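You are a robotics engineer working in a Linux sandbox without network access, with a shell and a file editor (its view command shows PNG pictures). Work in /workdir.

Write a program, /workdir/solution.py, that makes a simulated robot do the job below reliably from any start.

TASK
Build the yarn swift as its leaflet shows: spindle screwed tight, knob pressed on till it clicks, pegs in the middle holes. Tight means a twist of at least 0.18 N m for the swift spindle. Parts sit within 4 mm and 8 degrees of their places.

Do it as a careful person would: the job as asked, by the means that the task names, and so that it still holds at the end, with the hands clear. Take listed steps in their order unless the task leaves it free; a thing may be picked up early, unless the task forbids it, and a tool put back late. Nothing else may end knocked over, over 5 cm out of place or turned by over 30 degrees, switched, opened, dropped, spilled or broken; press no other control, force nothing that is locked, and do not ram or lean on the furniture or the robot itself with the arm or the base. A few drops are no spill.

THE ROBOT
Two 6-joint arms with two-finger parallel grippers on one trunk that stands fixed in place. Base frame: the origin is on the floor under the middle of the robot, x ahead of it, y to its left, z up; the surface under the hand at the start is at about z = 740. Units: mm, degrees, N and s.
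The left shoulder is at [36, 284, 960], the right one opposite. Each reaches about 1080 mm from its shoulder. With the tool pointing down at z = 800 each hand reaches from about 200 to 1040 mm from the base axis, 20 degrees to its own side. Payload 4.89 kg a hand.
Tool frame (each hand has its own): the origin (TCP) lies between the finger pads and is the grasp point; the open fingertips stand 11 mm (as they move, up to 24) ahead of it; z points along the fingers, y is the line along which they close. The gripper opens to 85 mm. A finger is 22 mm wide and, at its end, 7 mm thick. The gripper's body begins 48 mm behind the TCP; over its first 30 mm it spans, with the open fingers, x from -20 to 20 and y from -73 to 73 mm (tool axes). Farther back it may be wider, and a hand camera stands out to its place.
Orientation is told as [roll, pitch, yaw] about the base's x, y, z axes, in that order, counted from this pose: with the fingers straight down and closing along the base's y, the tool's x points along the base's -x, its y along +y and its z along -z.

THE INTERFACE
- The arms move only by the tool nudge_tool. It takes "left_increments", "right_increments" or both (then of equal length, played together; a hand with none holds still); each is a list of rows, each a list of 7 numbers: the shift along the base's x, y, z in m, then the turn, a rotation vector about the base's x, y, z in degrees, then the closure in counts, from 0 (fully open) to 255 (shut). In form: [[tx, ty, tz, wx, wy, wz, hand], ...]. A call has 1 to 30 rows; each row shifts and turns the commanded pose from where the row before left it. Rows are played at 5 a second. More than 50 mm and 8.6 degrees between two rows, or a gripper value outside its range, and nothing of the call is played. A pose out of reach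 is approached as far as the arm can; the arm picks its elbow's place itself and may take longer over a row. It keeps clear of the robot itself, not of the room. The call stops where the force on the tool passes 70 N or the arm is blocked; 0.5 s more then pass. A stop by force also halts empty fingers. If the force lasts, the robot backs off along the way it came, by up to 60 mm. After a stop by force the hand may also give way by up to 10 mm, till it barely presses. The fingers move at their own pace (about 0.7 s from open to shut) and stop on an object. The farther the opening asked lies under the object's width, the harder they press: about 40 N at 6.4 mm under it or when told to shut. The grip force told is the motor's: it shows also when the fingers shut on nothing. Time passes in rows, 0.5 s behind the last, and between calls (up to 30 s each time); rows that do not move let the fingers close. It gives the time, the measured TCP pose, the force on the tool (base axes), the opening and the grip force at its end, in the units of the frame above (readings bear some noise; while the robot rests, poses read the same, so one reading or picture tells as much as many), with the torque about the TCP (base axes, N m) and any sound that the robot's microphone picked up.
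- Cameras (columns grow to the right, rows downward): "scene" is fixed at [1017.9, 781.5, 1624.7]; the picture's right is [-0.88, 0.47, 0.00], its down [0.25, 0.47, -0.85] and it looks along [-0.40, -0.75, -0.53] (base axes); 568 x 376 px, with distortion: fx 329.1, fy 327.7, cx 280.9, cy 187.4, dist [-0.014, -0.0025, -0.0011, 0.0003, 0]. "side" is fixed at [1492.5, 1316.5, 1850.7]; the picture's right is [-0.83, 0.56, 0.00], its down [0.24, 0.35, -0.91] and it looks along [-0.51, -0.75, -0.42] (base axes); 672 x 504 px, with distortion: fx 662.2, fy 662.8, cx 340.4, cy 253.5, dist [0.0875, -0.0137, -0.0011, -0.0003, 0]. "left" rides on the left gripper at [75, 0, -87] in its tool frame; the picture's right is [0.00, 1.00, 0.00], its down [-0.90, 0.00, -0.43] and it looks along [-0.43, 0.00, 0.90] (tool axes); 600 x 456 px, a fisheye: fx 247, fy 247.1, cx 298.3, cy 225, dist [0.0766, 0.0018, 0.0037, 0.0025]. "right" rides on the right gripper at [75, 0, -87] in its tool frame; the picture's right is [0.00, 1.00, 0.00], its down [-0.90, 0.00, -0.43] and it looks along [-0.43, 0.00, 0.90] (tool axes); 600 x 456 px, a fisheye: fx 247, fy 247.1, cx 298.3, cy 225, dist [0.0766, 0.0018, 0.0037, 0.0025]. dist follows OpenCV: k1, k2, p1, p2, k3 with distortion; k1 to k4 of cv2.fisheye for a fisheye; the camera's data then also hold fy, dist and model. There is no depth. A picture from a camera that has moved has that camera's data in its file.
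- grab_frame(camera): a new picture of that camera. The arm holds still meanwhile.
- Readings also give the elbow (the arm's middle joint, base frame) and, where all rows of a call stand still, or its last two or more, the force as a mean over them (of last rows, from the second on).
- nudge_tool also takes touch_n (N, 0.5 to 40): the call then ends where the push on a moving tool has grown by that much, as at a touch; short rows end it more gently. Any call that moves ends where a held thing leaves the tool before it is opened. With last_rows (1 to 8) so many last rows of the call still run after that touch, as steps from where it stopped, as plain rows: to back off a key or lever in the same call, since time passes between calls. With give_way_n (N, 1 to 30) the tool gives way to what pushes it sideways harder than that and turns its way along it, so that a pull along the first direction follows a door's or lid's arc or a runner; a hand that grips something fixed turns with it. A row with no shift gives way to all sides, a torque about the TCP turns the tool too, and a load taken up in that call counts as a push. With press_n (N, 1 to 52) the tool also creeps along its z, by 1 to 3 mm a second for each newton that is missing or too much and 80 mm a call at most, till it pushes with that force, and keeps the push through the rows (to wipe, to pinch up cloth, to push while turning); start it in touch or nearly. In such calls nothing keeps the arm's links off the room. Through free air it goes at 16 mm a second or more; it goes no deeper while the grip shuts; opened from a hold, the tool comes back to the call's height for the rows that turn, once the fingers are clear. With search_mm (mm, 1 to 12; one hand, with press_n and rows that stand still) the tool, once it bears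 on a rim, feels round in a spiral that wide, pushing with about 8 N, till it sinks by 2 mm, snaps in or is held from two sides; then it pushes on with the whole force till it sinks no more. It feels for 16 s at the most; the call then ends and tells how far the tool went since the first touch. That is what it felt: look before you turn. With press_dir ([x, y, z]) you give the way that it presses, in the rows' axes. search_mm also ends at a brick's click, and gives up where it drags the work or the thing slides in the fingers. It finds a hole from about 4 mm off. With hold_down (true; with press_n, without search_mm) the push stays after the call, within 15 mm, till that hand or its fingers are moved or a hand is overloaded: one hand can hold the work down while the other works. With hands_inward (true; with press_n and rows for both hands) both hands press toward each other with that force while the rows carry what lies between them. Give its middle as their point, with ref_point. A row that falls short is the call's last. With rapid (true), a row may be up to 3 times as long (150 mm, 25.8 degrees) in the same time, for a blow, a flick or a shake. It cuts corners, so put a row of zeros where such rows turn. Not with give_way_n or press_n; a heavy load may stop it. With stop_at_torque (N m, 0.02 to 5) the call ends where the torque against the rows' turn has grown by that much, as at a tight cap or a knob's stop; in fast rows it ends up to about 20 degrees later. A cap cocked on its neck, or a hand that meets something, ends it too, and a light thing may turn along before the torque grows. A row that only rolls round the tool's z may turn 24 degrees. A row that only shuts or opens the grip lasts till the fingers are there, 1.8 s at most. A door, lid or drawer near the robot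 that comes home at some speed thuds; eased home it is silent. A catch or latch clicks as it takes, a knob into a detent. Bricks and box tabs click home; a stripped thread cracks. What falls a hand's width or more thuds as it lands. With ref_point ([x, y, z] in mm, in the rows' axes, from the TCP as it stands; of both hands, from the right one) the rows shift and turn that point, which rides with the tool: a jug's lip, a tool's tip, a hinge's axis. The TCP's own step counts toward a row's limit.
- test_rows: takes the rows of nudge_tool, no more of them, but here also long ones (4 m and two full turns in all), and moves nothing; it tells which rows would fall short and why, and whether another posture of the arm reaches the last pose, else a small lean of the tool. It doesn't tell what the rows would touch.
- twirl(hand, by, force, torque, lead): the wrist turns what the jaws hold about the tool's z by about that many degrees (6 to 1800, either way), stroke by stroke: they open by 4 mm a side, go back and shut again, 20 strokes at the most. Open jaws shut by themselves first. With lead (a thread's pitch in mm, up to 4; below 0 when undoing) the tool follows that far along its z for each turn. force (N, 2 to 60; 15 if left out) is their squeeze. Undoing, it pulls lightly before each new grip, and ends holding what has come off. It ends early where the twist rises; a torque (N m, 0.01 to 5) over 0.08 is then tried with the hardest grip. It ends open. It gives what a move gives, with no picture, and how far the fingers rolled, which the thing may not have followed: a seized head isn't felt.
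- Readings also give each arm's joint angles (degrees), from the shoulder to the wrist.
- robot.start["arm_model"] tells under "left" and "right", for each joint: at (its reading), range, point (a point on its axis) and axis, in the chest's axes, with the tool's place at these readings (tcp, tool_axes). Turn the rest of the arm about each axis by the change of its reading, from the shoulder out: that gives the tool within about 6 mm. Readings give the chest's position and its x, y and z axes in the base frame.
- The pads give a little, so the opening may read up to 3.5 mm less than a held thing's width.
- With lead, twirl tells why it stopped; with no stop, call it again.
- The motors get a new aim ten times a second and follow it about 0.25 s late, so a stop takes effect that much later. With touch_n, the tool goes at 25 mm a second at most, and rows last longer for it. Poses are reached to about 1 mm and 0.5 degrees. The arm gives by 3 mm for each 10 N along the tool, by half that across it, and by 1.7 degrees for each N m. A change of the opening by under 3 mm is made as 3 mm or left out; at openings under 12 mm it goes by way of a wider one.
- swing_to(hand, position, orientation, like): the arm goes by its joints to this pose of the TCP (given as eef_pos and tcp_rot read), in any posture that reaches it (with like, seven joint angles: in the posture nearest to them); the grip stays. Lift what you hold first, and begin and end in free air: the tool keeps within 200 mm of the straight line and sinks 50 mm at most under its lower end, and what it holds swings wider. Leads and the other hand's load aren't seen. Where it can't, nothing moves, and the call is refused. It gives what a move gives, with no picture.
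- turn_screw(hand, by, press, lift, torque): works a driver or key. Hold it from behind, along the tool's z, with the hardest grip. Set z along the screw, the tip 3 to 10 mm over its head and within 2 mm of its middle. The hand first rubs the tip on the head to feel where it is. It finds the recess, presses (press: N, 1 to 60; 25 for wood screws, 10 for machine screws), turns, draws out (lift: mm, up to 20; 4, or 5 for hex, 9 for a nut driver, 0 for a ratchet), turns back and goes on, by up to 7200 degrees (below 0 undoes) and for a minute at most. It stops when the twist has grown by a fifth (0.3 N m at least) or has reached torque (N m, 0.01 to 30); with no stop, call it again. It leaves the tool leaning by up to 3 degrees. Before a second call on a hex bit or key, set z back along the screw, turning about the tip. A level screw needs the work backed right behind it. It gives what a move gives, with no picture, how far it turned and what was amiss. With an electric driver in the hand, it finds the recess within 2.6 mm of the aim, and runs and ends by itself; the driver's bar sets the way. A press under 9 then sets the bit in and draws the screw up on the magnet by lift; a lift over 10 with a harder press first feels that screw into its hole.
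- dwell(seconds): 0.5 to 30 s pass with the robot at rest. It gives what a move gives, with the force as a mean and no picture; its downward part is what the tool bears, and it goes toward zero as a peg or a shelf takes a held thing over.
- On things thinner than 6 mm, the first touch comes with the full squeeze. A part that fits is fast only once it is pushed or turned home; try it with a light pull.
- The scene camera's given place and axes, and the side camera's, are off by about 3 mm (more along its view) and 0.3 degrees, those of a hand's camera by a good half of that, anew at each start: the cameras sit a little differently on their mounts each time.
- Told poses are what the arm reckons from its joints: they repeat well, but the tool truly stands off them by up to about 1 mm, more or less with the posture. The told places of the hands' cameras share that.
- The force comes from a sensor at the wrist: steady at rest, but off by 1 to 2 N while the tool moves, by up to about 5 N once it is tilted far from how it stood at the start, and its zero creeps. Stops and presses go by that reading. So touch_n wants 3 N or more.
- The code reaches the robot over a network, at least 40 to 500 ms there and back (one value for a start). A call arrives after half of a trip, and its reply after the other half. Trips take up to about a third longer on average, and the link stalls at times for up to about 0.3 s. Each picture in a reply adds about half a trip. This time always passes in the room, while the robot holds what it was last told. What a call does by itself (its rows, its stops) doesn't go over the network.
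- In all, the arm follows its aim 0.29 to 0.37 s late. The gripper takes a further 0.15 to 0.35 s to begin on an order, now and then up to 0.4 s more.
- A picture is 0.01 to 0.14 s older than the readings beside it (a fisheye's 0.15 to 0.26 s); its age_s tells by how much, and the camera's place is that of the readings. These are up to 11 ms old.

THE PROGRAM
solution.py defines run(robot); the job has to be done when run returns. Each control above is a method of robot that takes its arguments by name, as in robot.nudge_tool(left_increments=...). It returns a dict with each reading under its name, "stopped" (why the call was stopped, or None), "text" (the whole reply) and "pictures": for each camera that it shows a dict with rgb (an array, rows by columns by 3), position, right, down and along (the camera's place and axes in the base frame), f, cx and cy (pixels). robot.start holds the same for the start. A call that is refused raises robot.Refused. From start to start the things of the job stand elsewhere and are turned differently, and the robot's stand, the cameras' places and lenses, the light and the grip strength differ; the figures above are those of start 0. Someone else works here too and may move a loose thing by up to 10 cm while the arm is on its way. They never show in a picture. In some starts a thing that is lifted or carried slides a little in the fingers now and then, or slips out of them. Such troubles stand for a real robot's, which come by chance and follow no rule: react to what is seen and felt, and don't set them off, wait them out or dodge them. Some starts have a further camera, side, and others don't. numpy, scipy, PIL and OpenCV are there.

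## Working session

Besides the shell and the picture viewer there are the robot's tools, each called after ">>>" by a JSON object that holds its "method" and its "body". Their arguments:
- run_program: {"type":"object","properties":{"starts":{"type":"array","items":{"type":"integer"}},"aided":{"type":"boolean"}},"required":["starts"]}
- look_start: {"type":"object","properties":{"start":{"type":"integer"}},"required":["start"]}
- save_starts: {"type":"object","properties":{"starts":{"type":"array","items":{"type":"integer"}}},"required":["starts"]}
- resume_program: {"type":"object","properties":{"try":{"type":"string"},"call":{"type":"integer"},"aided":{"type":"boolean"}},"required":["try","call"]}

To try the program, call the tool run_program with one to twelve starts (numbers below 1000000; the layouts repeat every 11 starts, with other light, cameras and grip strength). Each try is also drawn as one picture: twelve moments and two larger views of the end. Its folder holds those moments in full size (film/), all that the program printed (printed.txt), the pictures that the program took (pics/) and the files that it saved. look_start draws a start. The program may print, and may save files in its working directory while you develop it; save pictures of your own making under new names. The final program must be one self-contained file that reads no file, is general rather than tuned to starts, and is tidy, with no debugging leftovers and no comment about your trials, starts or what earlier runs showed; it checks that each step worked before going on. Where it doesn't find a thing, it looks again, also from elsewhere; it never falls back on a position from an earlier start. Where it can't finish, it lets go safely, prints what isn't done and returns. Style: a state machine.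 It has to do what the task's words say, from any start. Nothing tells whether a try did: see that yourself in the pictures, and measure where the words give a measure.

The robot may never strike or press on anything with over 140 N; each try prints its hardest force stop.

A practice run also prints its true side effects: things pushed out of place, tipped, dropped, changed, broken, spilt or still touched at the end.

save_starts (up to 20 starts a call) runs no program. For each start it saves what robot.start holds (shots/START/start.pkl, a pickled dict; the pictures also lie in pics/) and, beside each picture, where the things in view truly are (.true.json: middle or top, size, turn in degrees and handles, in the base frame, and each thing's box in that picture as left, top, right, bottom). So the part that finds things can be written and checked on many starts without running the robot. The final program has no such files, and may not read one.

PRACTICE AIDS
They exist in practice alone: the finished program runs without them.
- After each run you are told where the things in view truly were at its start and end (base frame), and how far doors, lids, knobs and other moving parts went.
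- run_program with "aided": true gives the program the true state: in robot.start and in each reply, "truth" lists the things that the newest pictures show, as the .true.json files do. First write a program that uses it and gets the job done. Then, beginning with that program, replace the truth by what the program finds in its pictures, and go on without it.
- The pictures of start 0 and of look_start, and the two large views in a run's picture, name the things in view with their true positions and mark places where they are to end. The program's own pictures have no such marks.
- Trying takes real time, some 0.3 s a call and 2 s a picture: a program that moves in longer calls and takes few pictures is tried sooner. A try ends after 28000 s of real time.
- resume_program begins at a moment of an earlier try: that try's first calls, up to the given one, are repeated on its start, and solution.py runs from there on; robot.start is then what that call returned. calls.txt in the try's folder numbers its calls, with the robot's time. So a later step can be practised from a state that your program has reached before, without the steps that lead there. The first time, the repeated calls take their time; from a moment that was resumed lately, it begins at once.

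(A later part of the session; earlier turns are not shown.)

```bash
cd /workdir && ls && ls src dev && wc -l src/*.py && cat src/p1.py
```

```text
dev
pics
runs
shots
solution.py
src
start0
dev:
base.py
cam.py
col.py
dims.py
dims2.py
e1.py
e2.py
e3.py
e4.py
e5.py
e6.py
lay.py
m0.py
mont.py
t1.py
t2.py
v0.py

src:
p1.py
p2.py
p3.py
p4.py
  318 src/p1.py
  299 src/p2.py
  212 src/p3.py
  296 src/p4.py
 1125 total
"""Build the yarn swift in the order of its leaflet.

Lengths are in mm, angles in degrees, forces in N; poses are in the robot's base frame unless said otherwise.
The left hand does the work and its camera does the seeing; the right arm is parked out of the way.
"""
import collections
import itertools
import math

import cv2
import numpy as np
from scipy.spatial import cKDTree
from scipy.spatial.transform import Rotation

TABLE = 740.0
UP = np.array([0.0, 0.0, 1.0])


# ---------------------------------------------------------------- geometry

def vec(*values):
    return np.array(values, float)


def norm(v):
    return np.linalg.norm(v, axis=-1)


def unit(v):
    return v / np.maximum(norm(v), 1e-9)[..., None]


def wrap(angle, period=360.0):
    return (angle + period / 2) % period - period / 2


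def turn(rotvec):
    return Rotation.from_rotvec(np.radians(rotvec)).as_matrix()


def turn_of(R):
    return np.degrees(Rotation.from_matrix(R).as_rotvec())


def about_z(angle):
    c, s = math.cos(math.radians(angle)), math.sin(math.radians(angle))
    return np.array([[c, -s, 0], [s, c, 0], [0, 0, 1]])


def heading(v):
    return math.degrees(math.atan2(v[1], v[0]))


def towards(angle):
    return about_z(angle)[:, 0]


def tilt(v):
    """Angle between a unit vector and straight up."""
    return math.degrees(math.acos(np.clip(v[2], -1, 1)))


def stood_up(R):
    """Axes turned the shortest way until their z points up."""
    return turn(unit(np.cross(R[:, 2], UP)) * tilt(R[:, 2])) @ R


class Pose:
    def __init__(self, p=(0, 0, 0), R=np.eye(3)):
        self.p, self.R = np.array(p, float), np.array(R, float)

    def __matmul__(self, other):
        return Pose(self.p + self.R @ other.p, self.R @ other.R)

    def inv(self):
        return Pose(-self.R.T @ self.p, self.R.T)

    def out(self, X):
        return np.asarray(X, float) @ self.R.T + self.p

    def into(self, X):
        return (np.asarray(X, float) - self.p) @ self.R

    def moved(self, shift):
        return Pose(self.p + shift, self.R)

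    def raised(self, height):
        return self.moved(height * UP)

    def spun(self, angle, centre=None):
        """This pose turned about the vertical through a point (its own origin if none is given)."""
        centre, R = self.p if centre is None else centre, about_z(angle)
        return Pose(centre + R @ (self.p - centre), R @ self.R)

    @property
    def yaw(self):
        return heading(self.R[:, 0])


UPRIGHT, FLIPPED, ON_SIDE = np.eye(3), turn([180, 0, 0]), turn([0, 90, 0])


# ---------------------------------------------------------------- shapes
# Each shape has points on its skin, points in its core, the edges seen from an eye point (places and tangents),
# a distance function and a test for which points it hides from an eye point. All are in the shape's own frame.

def ring(x, y, z, radius, count):
    a = (np.arange(count) + 0.5) * 2 * np.pi / count
    c, s = np.cos(a), np.sin(a)
    return np.c_[x + radius * c, y + radius * s, np.full(count, z)], np.c_[-s, c, np.zeros(count)]


def line(a, b, step, trim=1.5):
    a, b = vec(*a), vec(*b)
    length = norm(b - a)
    count = max(1, int((length - 2 * trim) / step))
    t = (trim + (np.arange(count) + 0.5) * (length - 2 * trim) / count) / length
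    return a + t[:, None] * (b - a), np.tile((b - a) / length, (count, 1))


def join(pairs):
    return tuple(np.concatenate(column) for column in zip(*pairs))


def lattice(lo, hi, step):
    axes = [np.linspace(a, b, math.ceil((b - a) / step) + 1) for a, b in zip(lo, hi)]
    return np.stack(np.meshgrid(*axes, indexing='ij'), -1).reshape(-1, 3)


def box_distance(excess):
    return norm(np.maximum(excess, 0)) + np.minimum(excess.max(-1), 0)


class Boxes:
    def __init__(self, boxes):
        self.boxes = [(np.minimum(a, b), np.maximum(a, b)) for a, b in np.array(boxes, float)]
        self.corners = np.array([c for box in self.boxes for c in itertools.product(*zip(*box))])
        self.radius = norm(self.corners).max()

    def distance(self, X):
        return np.min([box_distance(np.maximum(lo - X, X - hi)) for lo, hi in self.boxes], 0)

    def hides(self, X, eye, grow):
        sight = np.where(np.abs(eye - X) < 1e-9, 1e-9, eye - X)
        hidden = np.zeros(len(X), bool)
        for lo, hi in self.boxes:
            a, b = (lo - grow - X) / sight, (hi + grow - X) / sight
            hidden |= np.maximum(np.minimum(a, b).max(1), 0) < np.minimum(np.maximum(a, b).min(1), 1)
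        return hidden


class Bar(Boxes):
    """A bar along x with holes along z and, if asked, a notch in its upper half."""

    def __init__(self, length, width, height, notch=0.0, holes=(), bore=0.0):
        l, w, h, n = length / 2, width / 2, height / 2, notch / 2
        self.half = vec(l, w, h)
        super().__init__([((-l, -w, -h), (-n, w, h)), ((n, -w, -h), (l, w, h)), ((-l, -w, -h), (l, w, 0))]
                         if notch else [(-self.half, self.half)])
        side = [(-l, -h), (l, -h), (l, h)] + ([(n, h), (n, 0), (-n, 0), (-n, h)] if notch else []) + [(-l, h)]
        pieces = []
        for (x0, z0), (x1, z1) in zip(side, side[1:] + side[:1]):
            pieces += [line((x0, y, z0), (x1, y, z1), 5) for y in (-w, w)] + [line((x0, -w, z0), (x0, w, z0), w / 8)]
        pieces += [ring(x, 0, z, bore, 16) for x in holes for z in (-h, 0 if abs(x) < n else h)]
        self.creases = join(pieces)
        points = np.concatenate([lattice(lo, hi, 9) for lo, hi in self.boxes])
        self.skin = points[self.distance(points) > -0.1]
        self.core = lattice((6 - l, 6 - w, 0), (l - 6, w - 6, 0), w * 0.6)

    def edges(self, eye):
        return self.creases


class Leaflet(Boxes):
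    """A card that leans back from the front edge of its foot; its origin is the middle of that edge."""
    STANCE = turn([-28, 0, 0])

    def __init__(self, width, height, depth):
        w = width / 2
        super().__init__([((-w, 0, 0), (w, 1, height))])
        rim = [(-w, 0, 0), (w, 0, 0), (w, 0, height), (-w, 0, height)]
        self.creases = join([line(a, b, 8) for a, b in zip(rim, rim[1:] + rim[:1])])
        foot = lattice((-w, -4, 1), (w, depth - 4, 1), 12) @ self.STANCE
        self.skin = np.r_[lattice((-w, 0, 0), (w, 0, height), 12), foot]
        self.core = lattice((10 - w, 0, 10), (w - 10, 0, height - 10), 20)

    def edges(self, eye):
        return self.creases


class Turned:
    """A part turned about z, given by its (radius, z) profile from the bottom up and the bore at its ends."""

    def __init__(self, profile, bore=0.0):
        self.profile = np.array(profile, float)
        self.radius = norm(self.profile).max()
        self.normals = unit(np.diff(self.profile, axis=0))[:, ::-1] * (1, -1)
        self.spans = [(a[1], b[1], a[0], b[0]) for a, b in zip(self.profile, self.profile[1:]) if b[1] > a[1]]
        self.mouths = [ring(0, 0, z, bore, 24) for z in self.profile[[0, -1], 1] if bore]
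        levels = [(z, r0 + (r1 - r0) * (z - z0) / (z1 - z0)) for z0, z1, r0, r1 in self.spans
                  for z in np.linspace(z0, z1, math.ceil((z1 - z0) / 6) + 1)]
        self.skin = np.concatenate([ring(0, 0, z, r, 4 + int(r))[0] for z, r in levels])
        self.core = np.concatenate([ring(0, 0, 0.85 * z, (0.6 * r + 0.5 * bore), 6)[0] for z, r in levels])

    def distance(self, X):
        rho, z = norm(X[:, :2]), X[:, 2]
        return np.min([box_distance(np.c_[rho - max(r0, r1), np.maximum(z0 - z, z - z1)])
                       for z0, z1, r0, r1 in self.spans], 0)

    def edges(self, eye):
        pieces = list(self.mouths)
        for (r, z), n0, n1 in zip(self.profile[1:], self.normals, self.normals[1:]):
            if n0[0] * n1[1] - n0[1] * n1[0] > 0:
                X, T = ring(0, 0, z, r, max(16, int(3.2 * r)))
                sight = np.c_[X[:, :2] @ eye[:2] / r - r, np.full(len(X), eye[2] - z)]
                keep = ((sight @ n0) * (sight @ n1) < 0) | ((sight @ n0 > 0) & (n0 @ n1 < 0.3))
                pieces.append((X[keep], T[keep]))
        for (r0, z0), (r1, z1), n in zip(self.profile, self.profile[1:], self.normals):
            if n[0] < 0.1 or math.hypot(r1 - r0, z1 - z0) < 3.5:
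                continue
            graze = (r0 - n[1] / n[0] * (eye[2] - z0)) / max(norm(eye[:2]), 1e-6)
            for side in (-1, 1) if abs(graze) < 1 else ():
                way = towards(heading(eye) + side * math.degrees(math.acos(graze)))
                pieces.append(line(r0 * way + z0 * UP, r1 * way + z1 * UP, 2, 0.7))
        return join(pieces)

    def hides(self, X, eye, grow):
        sight = eye - X
        rise = np.where(np.abs(sight[:, 2]) < 1e-9, 1e-9, sight[:, 2])
        nearest = -(X[:, :2] * sight[:, :2]).sum(1) / np.maximum((sight[:, :2] ** 2).sum(1), 1e-9)
        hidden = np.zeros(len(X), bool)
        for z0, z1, r0, r1 in self.spans:
            a, b = (z0 - grow - X[:, 2]) / rise, (z1 + grow - X[:, 2]) / rise
            t0, t1 = np.maximum(np.minimum(a, b), 0), np.minimum(np.maximum(a, b), 1)
            rho = norm(X[:, :2] + np.clip(nearest, t0, t1)[:, None] * sight[:, :2])
            hidden |= (t0 < t1) & (rho < (min(r0, r1) if grow < 0 else max(r0, r1)) + grow)
        return hidden


class Group:
    """Several things taken as one rigid shape."""

    def __init__(self, things, origin):
        self.members = [(t.shape, origin.inv() @ t.pose) for t in things]
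        self.radius = max(norm(pose.p) + shape.radius for shape, pose in self.members)
        self.core = np.concatenate([pose.out(shape.core) for shape, pose in self.members])

    def edges(self, eye):
        seen = [(shape.edges(pose.into(eye)), pose) for shape, pose in self.members]
        return join([(pose.out(X), T @ pose.R.T) for (X, T), pose in seen])

    def hides(self, X, eye, grow):
        return np.any([shape.hides(pose.into(X), pose.into(eye), grow) for shape, pose in self.members], 0)


# ---------------------------------------------------------------- the things of the job

class Kind:
    """A kind of thing: its shape, its colours, the attitudes it rests in (the usual one first) and how it is held.

    width: between the jaws; hold: where along its axis it is held; depth: how far the fingertips reach past that.
    """

    def __init__(self, name, shape, colours, rests, width=0.0, hold=0.0, depth=0.0):
        self.name, self.shape, self.colours, self.rests = name, shape, colours, rests
        self.width, self.hold, self.depth = width, hold, depth
        self.round = isinstance(shape, Turned)


class Thing:
    def __init__(self, kind, pose, shape=None):
        self.kind, self.pose, self.shape = kind, pose, shape or kind.shape

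    @property
    def skin(self):
        return self.pose.out(self.shape.skin)

    def distance(self, X):
        return self.shape.distance(self.pose.into(X))


FOOT = Bar(240, 32, 20, 33, [0], 4.3)
ARM = Bar(280, 28, 16, 28.6, [-120, -90, -60, 0, 60, 90, 120], 5.2)
LOWER_FOOT = Kind('lower foot', FOOT, ['dark wood'], [UPRIGHT], 32, 0, 7)
UPPER_FOOT = Kind('upper foot', FOOT, ['dark wood'], [FLIPPED], 32, 0, 7)
LOWER_ARM = Kind('lower arm', ARM, ['light wood'], [UPRIGHT], 28, 0, 5.5)
UPPER_ARM = Kind('upper arm', ARM, ['light wood'], [FLIPPED], 28, 0, 5.5)
SPINDLE = Kind('spindle', Turned([(0, -23.5), (3.4, -23.5), (3.85, -22), (3.85, -7.9), (14.6, -7.9), (14.6, 7.9),
                                  (4.9, 7.9), (4.9, 33.4), (3.85, 33.4), (3.85, 42.7), (0, 42.7)]),
               ['brass', 'grey'], [ON_SIDE, ON_SIDE.T], 29.3, 0, 6)
WASHER = Kind('washer', Turned([(0, -4), (16, -4), (16, 4), (0, 4)], 5.6), ['grey'], [UPRIGHT, ON_SIDE], 32, 0, 2.2)
KNOB = Kind('knob', Turned([(0, -10), (13, -10), (13, 3), (11.75, 7), (8, 9), (0, 10)]),
            ['red'], [UPRIGHT, FLIPPED, ON_SIDE, ON_SIDE.T], 25.6, -3, 4)
PEG = Kind('peg', Turned([(0, -15), (5, -15), (5, 0), (9, 0), (9, 4), (6, 4), (6, 58), (4, 60), (0, 60)]),
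           ['light wood'], [ON_SIDE, ON_SIDE.T, UPRIGHT], 12, 46, 12)
ROLLER = Kind('roller', Turned([(0, -22.5), (14.7, -22.5), (14.7, -17.5), (11.4, -16.3), (11.4, 16.3), (14.7, 17.5),
                                (14.7, 22.5), (0, 22.5)], 7), ['blue'], [UPRIGHT, ON_SIDE], 29.6, 20, 15)
BLOCK = Kind('peg block', Bar(230, 44, 26), ['light wood', 'dark wood'], [UPRIGHT])
LEAFLET = Kind('leaflet', Leaflet(420, 300, 193), ['grey'], [Leaflet.STANCE, about_z(180) @ Leaflet.STANCE])
SWIFT = Kind('swift', None, ['dark wood', 'light wood', 'brass', 'grey', 'red', 'blue'], [UPRIGHT])
BLOCK_HOLES = [Pose([x, 0, 13]) for x in (-92, -45, 0, 45, 92)]

STEPS = [LOWER_FOOT, UPPER_FOOT, SPINDLE, WASHER, LOWER_ARM, UPPER_ARM, KNOB] + [PEG] * 4 + [ROLLER] * 4
SPINNING = (LOWER_ARM, UPPER_ARM, PEG, ROLLER)

# Where a part goes: on which parts, over which points of them, at what height, and how far it slides into place.
Seat = collections.namedtuple('Seat', 'hosts points z lead')
SEATS = {
    UPPER_FOOT: Seat([LOWER_FOOT], [(0, 0, 0)], TABLE + 10, 20),
    SPINDLE: Seat([UPPER_FOOT], [(0, 0, 0)], TABLE + 34, 10),
    WASHER: Seat([SPINDLE], [(0, 0, 38)], TABLE + 40, 35),
    LOWER_ARM: Seat([SPINDLE], [(0, 0, 38)], TABLE + 52, 27),
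    UPPER_ARM: Seat([LOWER_ARM], [(0, 0, 0)], TABLE + 52, 19),
    KNOB: Seat([SPINDLE], [(0, 0, 38)], TABLE + 73.3, 8),
    PEG: Seat([LOWER_ARM, UPPER_ARM], [(-90, 0, 0), (90, 0, 0)], TABLE + 60, 15),
    ROLLER: Seat([PEG], [(0, 0, 56)], TABLE + 86.5, 57),
}
SCREWED_HOME = TABLE + 28
```

```bash
cd /workdir && cat src/p2.py
```

```text
# ---------------------------------------------------------------- seeing

# Middle and spread of each colour as (log red/green, log blue/green, log green), counted from the table's colour.
COLOURS = {
    'table': ((0, 0, -0.1), (0.045, 0.06, 0.5)),
    'blue': ((-0.17, 0.57, -0.7), (0.12, 0.18, 0.6)),
    'red': ((1.05, 0.14, -0.8), (0.25, 0.1, 0.6)),
    'grey': ((0.14, 0.15, 0.1), (0.06, 0.08, 0.5)),
    'brass': ((0.38, -0.62, -0.4), (0.09, 0.16, 0.45)),
    'light wood': ((0.4, -0.27, -0.15), (0.06, 0.08, 0.35)),
    'dark wood': ((0.44, -0.08, -0.6), (0.08, 0.08, 0.32)),
    'black': ((0.23, 0.05, -1.55), (0.1, 0.1, 0.28)),
}
TABLE_HUE = vec(-0.12, -0.34)
OPPONENT = np.array([[0.3, 1.3, 0], [0.5, -1.3, -0.9], [0.2, 0, 0.9]], np.float32)


def sample(image, uv):
    return cv2.remap(image, uv[..., 0].astype(np.float32), uv[..., 1].astype(np.float32), cv2.INTER_LINEAR,
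                     borderMode=cv2.BORDER_REPLICATE)


def colour_shares(rgb):
    """For each colour, how likely each pixel is to show it. The table in the picture serves as the white balance."""
    logs = np.log(cv2.GaussianBlur(rgb, (0, 0), 0.6) + 8)
    tone = np.dstack([logs[..., 0] - logs[..., 1], logs[..., 2] - logs[..., 1], logs[..., 1]])
    pixels, table = tone[::3, ::3].reshape(-1, 3), np.r_[TABLE_HUE, 4.9]
    for radius in (0.14, 0.1, 0.07, 0.07):
        near = pixels[norm(pixels[:, :2] - table[:2]) < radius]
        if len(near) > 200:
            table = np.median(near, 0)
    odds = {name: np.exp(-0.5 * (((tone - table - middle) / spread) ** 2).sum(2)).astype(np.float32)
            for name, (middle, spread) in COLOURS.items()}
    total = sum(odds.values()) + 0.002
    return {name: value / total for name, value in odds.items()}


class View:
    """A picture of the hand's fisheye camera. The mount corrects the camera's told place."""

    def __init__(self, picture, mount, pads):
        axes = np.array([picture['right'], picture['down'], picture['along']], float).T
        self.told = Pose(picture['position'], Rotation.from_matrix(axes).as_matrix())
        self.camera, self.pads = self.told @ mount, pads
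        self.focal, self.centre = vec(picture['f'], picture['fy']), vec(picture['cx'], picture['cy'])
        self.bend = np.r_[picture['dist'][3::-1], 1.0]
        rgb = cv2.GaussianBlur(np.asarray(picture['rgb'], np.float32), (0, 0), 0.6)
        self.contrast, self.shares = rgb @ OPPONENT, colour_shares(rgb)
        rows, columns = np.indices(rgb.shape[:2])
        gripper = ((self.shares['black'] > 0.4) & (rows > self.centre[1] + 10)).astype(np.uint8)
        gripper = cv2.dilate(cv2.morphologyEx(gripper, cv2.MORPH_OPEN, np.ones((7, 7))), np.ones((9, 9)))
        self.usable = (gripper == 0) & (norm((np.dstack([columns, rows]) - self.centre) / self.focal) < 1.18)
        self.usable[:3] = self.usable[-3:] = self.usable[:, :3] = self.usable[:, -3:] = False

    def project(self, X):
        d = self.camera.into(X)
        off_axis = np.maximum(norm(d[..., :2]), 1e-9)
        angle = np.arctan2(off_axis, d[..., 2])
        return self.centre + self.focal * d[..., :2] * (angle * np.polyval(self.bend, angle ** 2) / off_axis)[..., None]

    def pixels(self, X, others=()):
        """Where points lie in the picture, and which of them are in plain sight."""
        uv = self.project(X)
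        height, width = self.usable.shape
        seen = self.usable[np.clip(uv[:, 1], 0, height - 1).astype(int), np.clip(uv[:, 0], 0, width - 1).astype(int)]
        for other in (self.pads, *others):
            sight, offset = unit(X - self.camera.p), other.pose.p - self.camera.p
            behind = seen & (offset @ offset - (sight @ offset) ** 2 < (other.shape.radius + 2) ** 2)
            if behind.any():
                seen[behind] = ~other.shape.hides(other.pose.into(X[behind]), other.pose.into(self.camera.p), 1.0)
        return uv, seen

    def share(self, colours, uv):
        height, width = self.usable.shape
        at = np.clip(uv[:, 1] + 0.5, 0, height - 1).astype(int), np.clip(uv[:, 0] + 0.5, 0, width - 1).astype(int)
        return sum(self.shares[colour][at] for colour in colours)

    def edges(self, thing, others, reach):
        """Match a thing's predicted edges with the nearest ones in the picture, up to `reach` pixels away.

        Gives the edge points, the pixels by which each moves across its edge for a mm along x, y and z,
        the pixels to the edge found, and that edge's strength.
        """
        eye = thing.pose.into(self.camera.p)
        X, T = thing.shape.edges(eye)
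        front = ~thing.shape.hides(X, eye, -0.15)
        X, T = thing.pose.out(X[front]), T[front] @ thing.pose.R.T
        uv, seen = self.pixels(X, others)
        X, T, uv = X[seen], T[seen], uv[seen]
        if not len(X):
            return X, X, np.zeros(0), np.zeros(0)
        along = unit(self.project(X + 0.1 * T) - uv)
        across = along[:, ::-1] * (-1, 1)
        gain = np.stack([((self.project(X + 0.05 * e) - uv) * across).sum(1) / 0.05 for e in np.eye(3)], 1)
        steps = np.arange(-math.ceil(reach) - 1.5, math.ceil(reach) + 1.6, 0.5)
        grid = uv[:, None] + steps[:, None] * across[:, None]
        profile = sum(sample(self.contrast, grid + k * along[:, None]) for k in (-1, 0, 1)) / 3
        slope = norm(profile[:, 2:] - profile[:, :-2])
        strength = (slope / ((profile[:, 2:, 0] + profile[:, :-2, 0]) / 2 + 25))[:, 1:-1]
        a, b, c = slope[:, :-2], slope[:, 1:-1], slope[:, 2:]
        offset = np.clip(steps[2:-2] + 0.25 * (a - c) / np.minimum(a - 2 * b + c, -1e-6), -50, 50)
        merit = (b >= a) * (b > c) * np.minimum(strength, 0.3) * np.exp(-0.5 * (offset / (0.6 * reach + 0.3)) ** 2)
        best = np.arange(len(X)), merit.argmax(1)
        found = merit[best] > 0
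        return X, gain, found * offset[best], found * np.clip((strength[best] - 0.025) / 0.1, 0, 1)


WIDE, COARSE, FINE = (12, 9, 7, 5, 3, 2, 1.5, 1.5), (7, 5, 3, 2, 1.5, 1.5), (3, 2, 1.5, 1.5)


def spread(shift, turning, axes=np.eye(3)):
    """The weight matrix of a guess that may be off by so many mm along, and degrees about, the given axes."""
    both = np.kron(np.eye(2), axes)
    return both @ np.diag(np.r_[shift, turning] ** -2.0) @ both.T


def fit(views, guesses, others=(), reaches=COARSE, mount=None):
    """Move things, given as (thing, spread), until their edges match the views.

    With a spread for the mount, the camera's place on the hand is fitted as well.
    """
    things, size = [thing for thing, _ in guesses], 6 * len(guesses) + 6
    prior = np.zeros((size, size))
    for i, weights in enumerate([w for _, w in guesses] + [np.eye(6) * 1e10 if mount is None else mount]):
        prior[6 * i:6 * i + 6, 6 * i:6 * i + 6] = weights
    moved = np.zeros(size)
    for reach in reaches:
        matches = []
        for view, (i, thing) in itertools.product(views, enumerate(things)):
            X, gain, offset, strength = view.edges(thing, [t for t in (*things, *others) if t is not thing], reach)
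            J = np.zeros((len(X), size))
            J[:, 6 * i:6 * i + 6] = np.c_[gain, np.radians(np.cross(X - thing.pose.p, gain))]
            J[:, -6:] = -np.c_[gain @ view.camera.R, np.radians(np.cross(X - view.camera.p, gain)) @ view.camera.R]
            matches.append((J, offset, strength))
        J, offset, strength = join(matches)
        step = np.zeros(size)
        for scale in (reach / 2, reach / 3, reach / 4):
            weighted = J.T * strength / (4 * scale ** 2 + 4 * (offset - J @ step) ** 2)
            step = np.linalg.solve(weighted @ J + prior, weighted @ offset - prior @ moved)
        moved += step
        for thing, change in zip(things, step.reshape(-1, 6)):
            thing.pose = Pose(thing.pose.p + change[:3], turn(change[3:]) @ thing.pose.R)
        for view in views if mount is not None else ():
            view.camera = view.camera @ Pose(step[-6:-3], turn(step[-3:]))


class Evidence:
    """How well the views bear out that a thing is where it is thought to be.

    shown: how much of it is in sight, counted in whole views; colour, bare: the parts of that which show its
    colours and the table's; edges: the part of its edges that is found, along the direction where that is least;
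    votes: edge points found less edge points missed.
    """

    def __init__(self, views, thing, others=()):
        others = [t for t in others if t is not thing]
        core = thing.pose.out(thing.shape.core)
        colour, bare = join([(view.share(thing.kind.colours, uv[seen]), view.share(['table'], uv[seen]))
                             for view in views for uv, seen in [view.pixels(core, others)]])
        _, gain, offset, strength = join([view.edges(thing, others, 2) for view in views])
        found, way = (np.abs(offset) < 1.1) & (strength > 0.15), unit(gain[:, :2])
        self.shown = len(colour) / len(core)
        self.colour, self.bare = colour.sum() / max(len(colour), 1), bare.sum() / max(len(bare), 1)
        self.edges = np.linalg.eigvals(np.linalg.solve(way.T @ way + np.eye(2), way[found].T @ way[found])).real.min()
        self.votes = 2 * found.sum() - len(found)
        self.good = self.colour > 0.2 and self.bare < 0.2 and self.edges > 0.4


class Map:
    """The table seen from above, put together from several views."""
    CELL, CORNER, SIZE = 2.0, vec(200, -660), (510, 560)
    XY = CORNER + CELL * np.moveaxis(np.indices(SIZE), 0, -1)

    def __init__(self, views, area=None, screens=()):
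        self.views, self.screens, self.sights = views, list(screens), {}
        self.area = np.ones(self.SIZE, bool) if area is None else area
        self.near = cv2.dilate(self.area.astype(np.uint8), np.ones((31, 31))) > 0

    @classmethod
    def cells(cls, X):
        cells = np.rint((X[..., :2] - cls.CORNER) / cls.CELL).astype(int)
        return np.clip(cells[..., 0], 0, cls.SIZE[0] - 1), np.clip(cells[..., 1], 0, cls.SIZE[1] - 1)

    @classmethod
    def spacing(cls, *point_sets):
        """Each cell's distance from the nearest of some points."""
        empty = np.ones(cls.SIZE, np.uint8)
        for X in point_sets:
            empty[cls.cells(X)] = 0
        return np.minimum(cls.CELL * cv2.distanceTransform(empty, cv2.DIST_L2, cv2.DIST_MASK_PRECISE), 1000)

    def shares(self, colours, z):
        """For each view, the share of some colours in each cell at a height, and whether it shows that cell."""
        z = round(z / 4) * 4
        if z not in self.sights:
            X = np.c_[self.XY[self.near], np.full(self.near.sum(), z)]
            self.sights[z] = [(uv.astype(np.float32), seen) for view in self.views
                              for uv, seen in [view.pixels(X, self.screens)]]
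        shares, shown = (np.zeros((len(self.views), *self.SIZE), np.float32) for _ in range(2))
        shares[:, self.near] = [view.share(colours, uv) * seen for view, (uv, seen) in zip(self.views, self.sights[z])]
        shown[:, self.near] = [seen for _, seen in self.sights[z]]
        return shares, shown

    def layer(self, colours, z):
        shares, shown = self.shares(colours, z)
        return shares.sum(0) / np.maximum(shown.sum(0), 1)

    def table_top(self):
        """The cells that lie on the table: the convex hull of the largest patch of its colour."""
        bare = (self.layer(['table'], TABLE) > 0.45).astype(np.uint8)
        count, labels, stats, _ = cv2.connectedComponentsWithStats(cv2.morphologyEx(bare, cv2.MORPH_OPEN, np.ones((7, 7))))
        top = np.zeros(self.SIZE, np.uint8)
        if count > 1:
            patch = cv2.findNonZero((labels == 1 + stats[1:, cv2.CC_STAT_AREA].argmax()).astype(np.uint8))
            cv2.fillConvexPoly(top, cv2.convexHull(patch), 1)
        return top > 0

    def covered(self):
        """1 in the cells that some view shows but none shows bare."""
        shares, shown = self.shares(['table'], TABLE)
        return ((shown.max(0) > 0) & (shares.max(0) < 0.2)).astype(np.uint8)

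    def clutter(self, height):
        """Points that stand for whatever covers the table besides the screens, taken to be of some height."""
        cells = cv2.morphologyEx(self.covered() * self.area, cv2.MORPH_OPEN, np.ones((7, 7)))[::4, ::4] > 0
        X = np.c_[self.XY[::4, ::4][cells], np.full(cells.sum(), TABLE)]
        for thing in self.screens if len(X) else ():
            X = X[cKDTree(thing.skin[:, :2]).query(X[:, :2])[0] > 12]
        return np.concatenate([X + z * UP for z in range(15, height, 40)])

    def candidates(self, kind, rest, level, known, count):
        """The likeliest poses of a thing that rests in some attitude at some level, by its colour and footprint."""
        skin = kind.shape.skin @ rest.T
        low = skin[skin[:, 2] < skin[:, 2].min() + (10 if kind is LEAFLET else 100)]
        middle = (low.max(0) + low.min(0)) / 2
        origin = vec(-middle[0], -middle[1], level - skin[:, 2].min())
        z = origin[2] + middle[2]
        layer = self.covered().astype(np.float32) if kind is LEAFLET else self.layer(kind.colours, z)
        half = int((norm(low - middle).max() + 14) / self.CELL)
        best, best_yaw = np.full(self.SIZE, -1, np.float32), np.zeros(self.SIZE)
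        for yaw in [0] if kind.round and abs(rest[2, 2]) > 0.9 else np.arange(0, 180, 12 if kind.round else 3):
            cells = np.rint(((low - middle) @ about_z(yaw).T)[:, :2] / self.CELL).astype(np.int32) + half
            inside = np.zeros((2 * half + 1,) * 2, np.uint8)
            if kind.round:
                inside[cells[:, 0], cells[:, 1]] = 1
                inside = cv2.morphologyEx(inside, cv2.MORPH_CLOSE, np.ones((7, 7)))
            else:
                cv2.fillConvexPoly(inside, cv2.convexHull(cells[:, ::-1].copy()), 1)
            around = cv2.dilate(inside, np.ones((11, 11))) - cv2.dilate(inside, np.ones((3, 3)))
            score = cv2.filter2D(layer, -1, (inside / inside.sum() - around / around.sum()).astype(np.float32))
            best_yaw[score > best] = yaw
            best = np.maximum(best, score)
        peaks = (best == cv2.dilate(best, np.ones((15, 15)))) & (best > 0.2) & self.area
        X, yaws, scores = np.c_[self.XY[peaks], np.full(peaks.sum(), z)], best_yaw[peaks], best[peaks]
        free = np.all([thing.distance(X) > 2 for thing in known] + [scores > 0], 0)
        order = [i for i in np.argsort(-scores) if free[i]][:count]
        return [Pose([*X[i, :2], 0], about_z(yaws[i])) @ Pose(origin, rest) for i in order]


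def resting(thing, slack=5.0):
    """How a thing at rest may differ from its guessed pose: on the table it stays level unless it can rock."""
    axis = thing.pose.R[:, 2]
    if thing.kind.round and 20 < tilt(axis) < 160:
        return spread((slack, slack, 2), (0.01, 8, 2 * slack), about_z(heading(axis)))
    if thing.kind is LEAFLET or thing.pose.p[2] < TABLE + 24:
        return spread((slack, slack, 0.3), (0.01, 0.01, 0.01 if thing.kind.round else slack))
    return spread((slack, slack, 1), (1, 1, 0.01 if thing.kind.round else slack))


def overlap(a, b):
    if {a.kind, b.kind} == {PEG, BLOCK} or norm(a.pose.p - b.pose.p) > a.shape.radius + b.shape.radius:
        return False
    return min(a.distance(b.pose.out(b.shape.core)).min(), b.distance(a.pose.out(a.shape.core)).min()) < -1


def pick_out(views, guesses, wanted, known):
    """Fit guessed things to the views and keep the best borne out, as many of each kind as are wanted."""
    ranked, found, wanted = [], [], list(wanted)
    for thing in guesses:
        if not any(overlap(thing, other) for other in known):
            fit(views, [(thing, resting(thing))], known, WIDE if thing.kind is LEAFLET else COARSE)
            evidence = Evidence(views, thing, known)
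            if evidence.good and evidence.colour > 0.45 and evidence.shown > 0.5 and evidence.votes > 0:
                usual = not thing.kind.round or abs(thing.pose.R[2, 2] - thing.kind.rests[0][2, 2]) < 0.5
                ranked.append((evidence.votes * (1 if usual else 0.6), thing))
    for _, thing in sorted(ranked, key=lambda pair: -pair[0]):
        if thing.kind in wanted and not any(overlap(thing, other) for other in known + found):
            wanted.remove(thing.kind)
            found.append(thing)
    return found


def search(plan, wanted, known, level=TABLE):
    """Find things of the wanted kinds that rest at some level."""
    guesses = [Thing(kind, pose) for kind in dict.fromkeys(wanted) for rest in kind.rests
               for pose in plan.candidates(kind, rest, level, known, wanted.count(kind) + 2)]
    return pick_out(plan.views, guesses, wanted, known)
```

```bash
cd /workdir && cat src/p3.py
```

```text
# ---------------------------------------------------------------- the arm

DOWN = np.diag([-1.0, 1.0, -1.0])
SHOULDER = vec(60, 420, 960)  # where the left arm's first two axes meet
CAMERA = vec(75, 0, -87)  # in the tool's frame
OPEN = 85.3


class Setback(Exception):
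    """A step did not work. The job may go on after a new look."""


def tool(yaw, lean=(0, 0)):
    """The tool's axes: pointing down, turned by a yaw, then leaning its tip so many degrees along x and y."""
    return turn([lean[1], -lean[0], 0]) @ about_z(yaw) @ DOWN


def yaw_and_lean(R):
    lean = unit(R[:2, 2]) * tilt(-R[:, 2])
    return heading((turn([-lean[1], lean[0], 0]) @ R @ DOWN)[:, 0]), lean


def outward(p):
    return unit((p - SHOULDER) * (1, 1, 0))


def fingertip(gap):
    """How far the fingertips stand ahead of the TCP."""
    return float(np.interp(gap, [18.5, 28.3, 38.4, 52.5, 68.5, OPEN], [24.5, 23.9, 23, 21, 17, 11.1]))


def pads(gap, tip):
    return Boxes([((-11, side * gap / 2, tip - 40), (11, side * (gap / 2 + 7.5), tip)) for side in (-1, 1)])


def gripper_body(gap, tip):
    knuckles = [((-20, side * gap / 2, tip - 62), (20, side * (gap / 2 + 31), tip - 34)) for side in (-1, 1)]
    return Boxes(knuckles + [((-20, -68, -95), (20, 68, -50)), ((-40, -44, -145), (40, 44, -66)),
                             ((38, -25, -125), (98, 25, -74))])


class Posture:
    """The left arm at a tool pose: its reach to spare, its first and last joint angles, and its outer links."""

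    def __init__(self, pose):
        x, z = pose.R[:, 0], pose.R[:, 2]
        wrist = pose.p - 242 * z - SHOULDER
        self.swing = -heading(wrist) - math.degrees(math.asin(min(1, 134 / norm(wrist[:2]))))
        ahead, aside = towards(-self.swing), towards(90 - self.swing)
        link = unit(np.cross(z, aside))
        self.roll = heading([-link @ x, np.cross(link, x) @ z])
        out, up = (wrist - 100 * link) @ ahead, (wrist - 100 * link)[2]
        span = math.hypot(out, up)
        self.spare = 817 - span if abs(self.roll) < 168 and abs(z @ aside) < 0.87 else -100
        rise = math.atan2(up, out) + math.acos(np.clip((span ** 2 + 425 ** 2 - 392 ** 2) / (850 * span), -1, 1))
        elbow = SHOULDER + 425 * (math.cos(rise) * ahead + math.sin(rise) * UP)
        wrist, knee = SHOULDER + wrist, SHOULDER + wrist - 100 * link
        self.links = [(pose.p - 160 * z, wrist - 15 * z, 46), (wrist, knee - 15 * link, 46),
                      (knee, knee + 140 * aside, 46), (knee + 127 * aside, elbow, 52)]


def path(start, goal, step=45.0, turning=8.0):
    """Poses from one pose to another; the tool turns the way round that its last joint allows."""
    (yaw0, lean0), (yaw1, lean1) = yaw_and_lean(start.R), yaw_and_lean(goal.R)
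    a, b = Posture(start), Posture(goal)
    rough = (b.roll - b.swing) - (a.roll - a.swing)
    yaw = rough + wrap(yaw1 - yaw0 - rough)
    count = max(1, math.ceil(norm(goal.p - start.p) / step), math.ceil((abs(yaw) + norm(lean1 - lean0)) / turning))
    return [Pose(start.p + t * (goal.p - start.p), tool(yaw0 + t * yaw, lean0 + t * (lean1 - lean0)))
            for t in np.arange(1, count + 1) / count]


class Hand:
    def __init__(self, robot, name):
        self.robot, self.name, self.reply = robot, name, robot.start
        self.aim, self.closure, self.mount, self.sounds = self.pose, 0.0, Pose(), []

    def read(self, key):
        return self.reply[f'{self.name}_{key}']

    @property
    def pose(self):
        return Pose(self.read('eef_pos'), Rotation.from_euler('xyz', self.read('tcp_rot'), degrees=True).as_matrix() @ DOWN)

    @property
    def gap(self):
        return self.read('finger_gap')

    def play(self, poses, **options):
        """Send the tool through poses. Gives the reason if it was stopped on the way."""
        for first in range(0, len(poses), 30):
            chunk = poses[first:first + 30]
            rows = [[*map(float, np.r_[(b.p - a.p) / 1000, turn_of(b.R @ a.R.T)]), self.closure]
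                    for a, b in zip([self.aim] + chunk, chunk)]
            self.reply = self.robot.nudge_tool(**{f'{self.name}_increments': rows}, **options)
            self.sounds += [text for text in self.reply['text'].splitlines() if text.startswith('heard')]
            stopped, self.aim = self.reply['stopped'], chunk[-1]
            if stopped or 'press_n' in options or norm(self.pose.p - self.aim.p) > 5:
                self.aim = self.pose
            if stopped:
                return stopped
        return None

    def go(self, *stops, step=45.0):
        """Move through free air, pausing at each corner."""
        poses = []
        for start, goal in zip((self.aim, *stops), stops):
            poses += poses[-1:] + path(start, goal, step)
        stopped = self.play(poses)
        if stopped or norm(self.pose.p - stops[-1].p) > 6:
            raise Setback(f'the hand did not get there: {stopped or "out of reach"}')

    def settle(self, goal):
        """Go to a pose nearby and trim away what the arm leaves undone."""
        self.go(goal, step=20)
        for _ in range(3):
            shift, turning = goal.p - self.pose.p, turn_of(goal.R @ self.pose.R.T)
            if np.abs(shift).max() < 0.55 and np.abs(turning).max() < 0.35:
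                break
            shift, turning = shift - np.clip(shift, -0.2, 0.2), turning - np.clip(turning, -0.15, 0.15)
            self.aim = Pose(goal.p - shift, turn(-turning) @ goal.R)
            self.go(goal)

    def feel_down(self, z, touch=5, step=4):
        """Lower the TCP to a height, or until it touches something."""
        return self.play(path(self.aim, self.aim.raised(z - self.aim.p[2]), step), touch_n=touch)

    def press(self, force, poses=(), **options):
        return self.play(list(poses) or [self.aim] * 3, press_n=force, press_dir=[0, 0, -1], **options)

    def open_to(self, gap):
        self.closure = float(np.clip(255 * (1 - gap / OPEN), 0, 255))
        self.play([self.aim] * 2)

    def holds(self, kind):
        return self.closure == 255 and abs(self.gap - kind.width) < 3.6

    def look(self):
        self.play([self.aim])
        picture = self.robot.grab_frame(camera=self.name)['pictures'][self.name]
        return View(picture, self.mount, Thing(None, self.pose, pads(self.gap, fingertip(self.gap))))


class Space:
    """Tells how much room the arm has among things."""
    PLENTY = 14.0

    def __init__(self, things, clutter):
        self.points = np.concatenate([thing.skin for thing in things] + [clutter])
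        self.margins = np.concatenate([np.full(len(thing.shape.skin), 9.0 * (thing.kind is LEAFLET)) for thing in things]
                                      + [np.full(len(clutter), 6.0)])

    def clearance(self, shape, pose):
        near = norm(self.points - pose.p) < shape.radius + 30
        return (shape.distance(pose.into(self.points[near])) - self.margins[near]).min(initial=30)

    def room(self, pose, width, spare=0.0):
        """Clearance beyond what is needed, with the jaws opened by `spare` more than `width`; below 0 it won't do."""
        posture = Posture(pose)
        fingers, body = (shape(width + spare, fingertip(width)) for shape in (pads, gripper_body))
        if posture.spare < 4 or pose.out(fingers.corners)[:, 2].min() < TABLE + 1 \
                or pose.out(body.corners)[:, 2].min() < TABLE + 5:
            return -1.0
        room = min(self.clearance(fingers, pose) - 1, self.clearance(body, pose) - 3, self.PLENTY)
        for a, b, radius in posture.links if room > 0 else ():
            high = self.points[:, 2] > min(a[2], b[2]) - radius - 35
            X = self.points[high] - a
            along = np.clip(X @ (b - a) / norm(b - a) ** 2, 0, 1)
            room = min(room, (norm(X - along[:, None] * (b - a)) - self.margins[high]).min(initial=999) - radius - 8,
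                       min(a[2], b[2]) - radius - TABLE - 10)
        return room

    def access(self, pose, width, spare, rise):
        """The least room on the way straight down to a pose."""
        room = self.PLENTY
        for height in (0, rise / 2, rise):
            room = min(room, self.room(pose.raised(height), width, spare)) if room > 0 else room
        return room

    def route(self, start, goal, gap, load=None, floor=0.0):
        """Stops that lead up from the start, across at the lowest clear height, and down to the goal.

        The load is a thing in the tool's frame.
        """
        def climb(pose, z):
            top = over = pose.raised(max(0, z - pose.p[2]))
            for _ in range(40):
                top = top.raised(-8) if Posture(top).spare < 4 and top.p[2] > pose.p[2] + 8 else top
                over = over.moved(-10 * outward(over.p)) if Posture(over).spare < 12 else over
                if Posture(top).spare >= 4 and Posture(over).spare >= 12:
                    break
            return [top] if top is over else [top, over]

        def clear(pose, margin):
            if load is not None:
                carried = pose @ load.pose
                if min(self.clearance(load.shape, carried), carried.out(load.shape.skin)[:, 2].min() - TABLE) < margin + 6:
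                    return False
            return self.room(pose, gap) > margin

        lowest = max(floor, min(start.p[2], goal.p[2]))
        for margin, z in itertools.product((10, 2), np.arange(lowest, max(1130, lowest + 1), 15)):
            up, down = climb(start, z), climb(goal, z)[::-1]
            if clear(up[-1], margin) and clear(down[0], margin):
                for via in ([], [Pose(up[-1].p, down[0].R)], [Pose(down[0].p, up[-1].R)]):
                    stops = up + via + down
                    if all(clear(pose, margin) for a, b in zip(stops, stops[1:]) for pose in path(a, b, 18)):
                        return [b for a, b in zip([start] + stops, stops + [goal])
                                if norm(b.p - a.p) + norm(turn_of(b.R @ a.R.T)) > 0.5] or [goal]
        raise Setback('there is no clear way for the hand')
```

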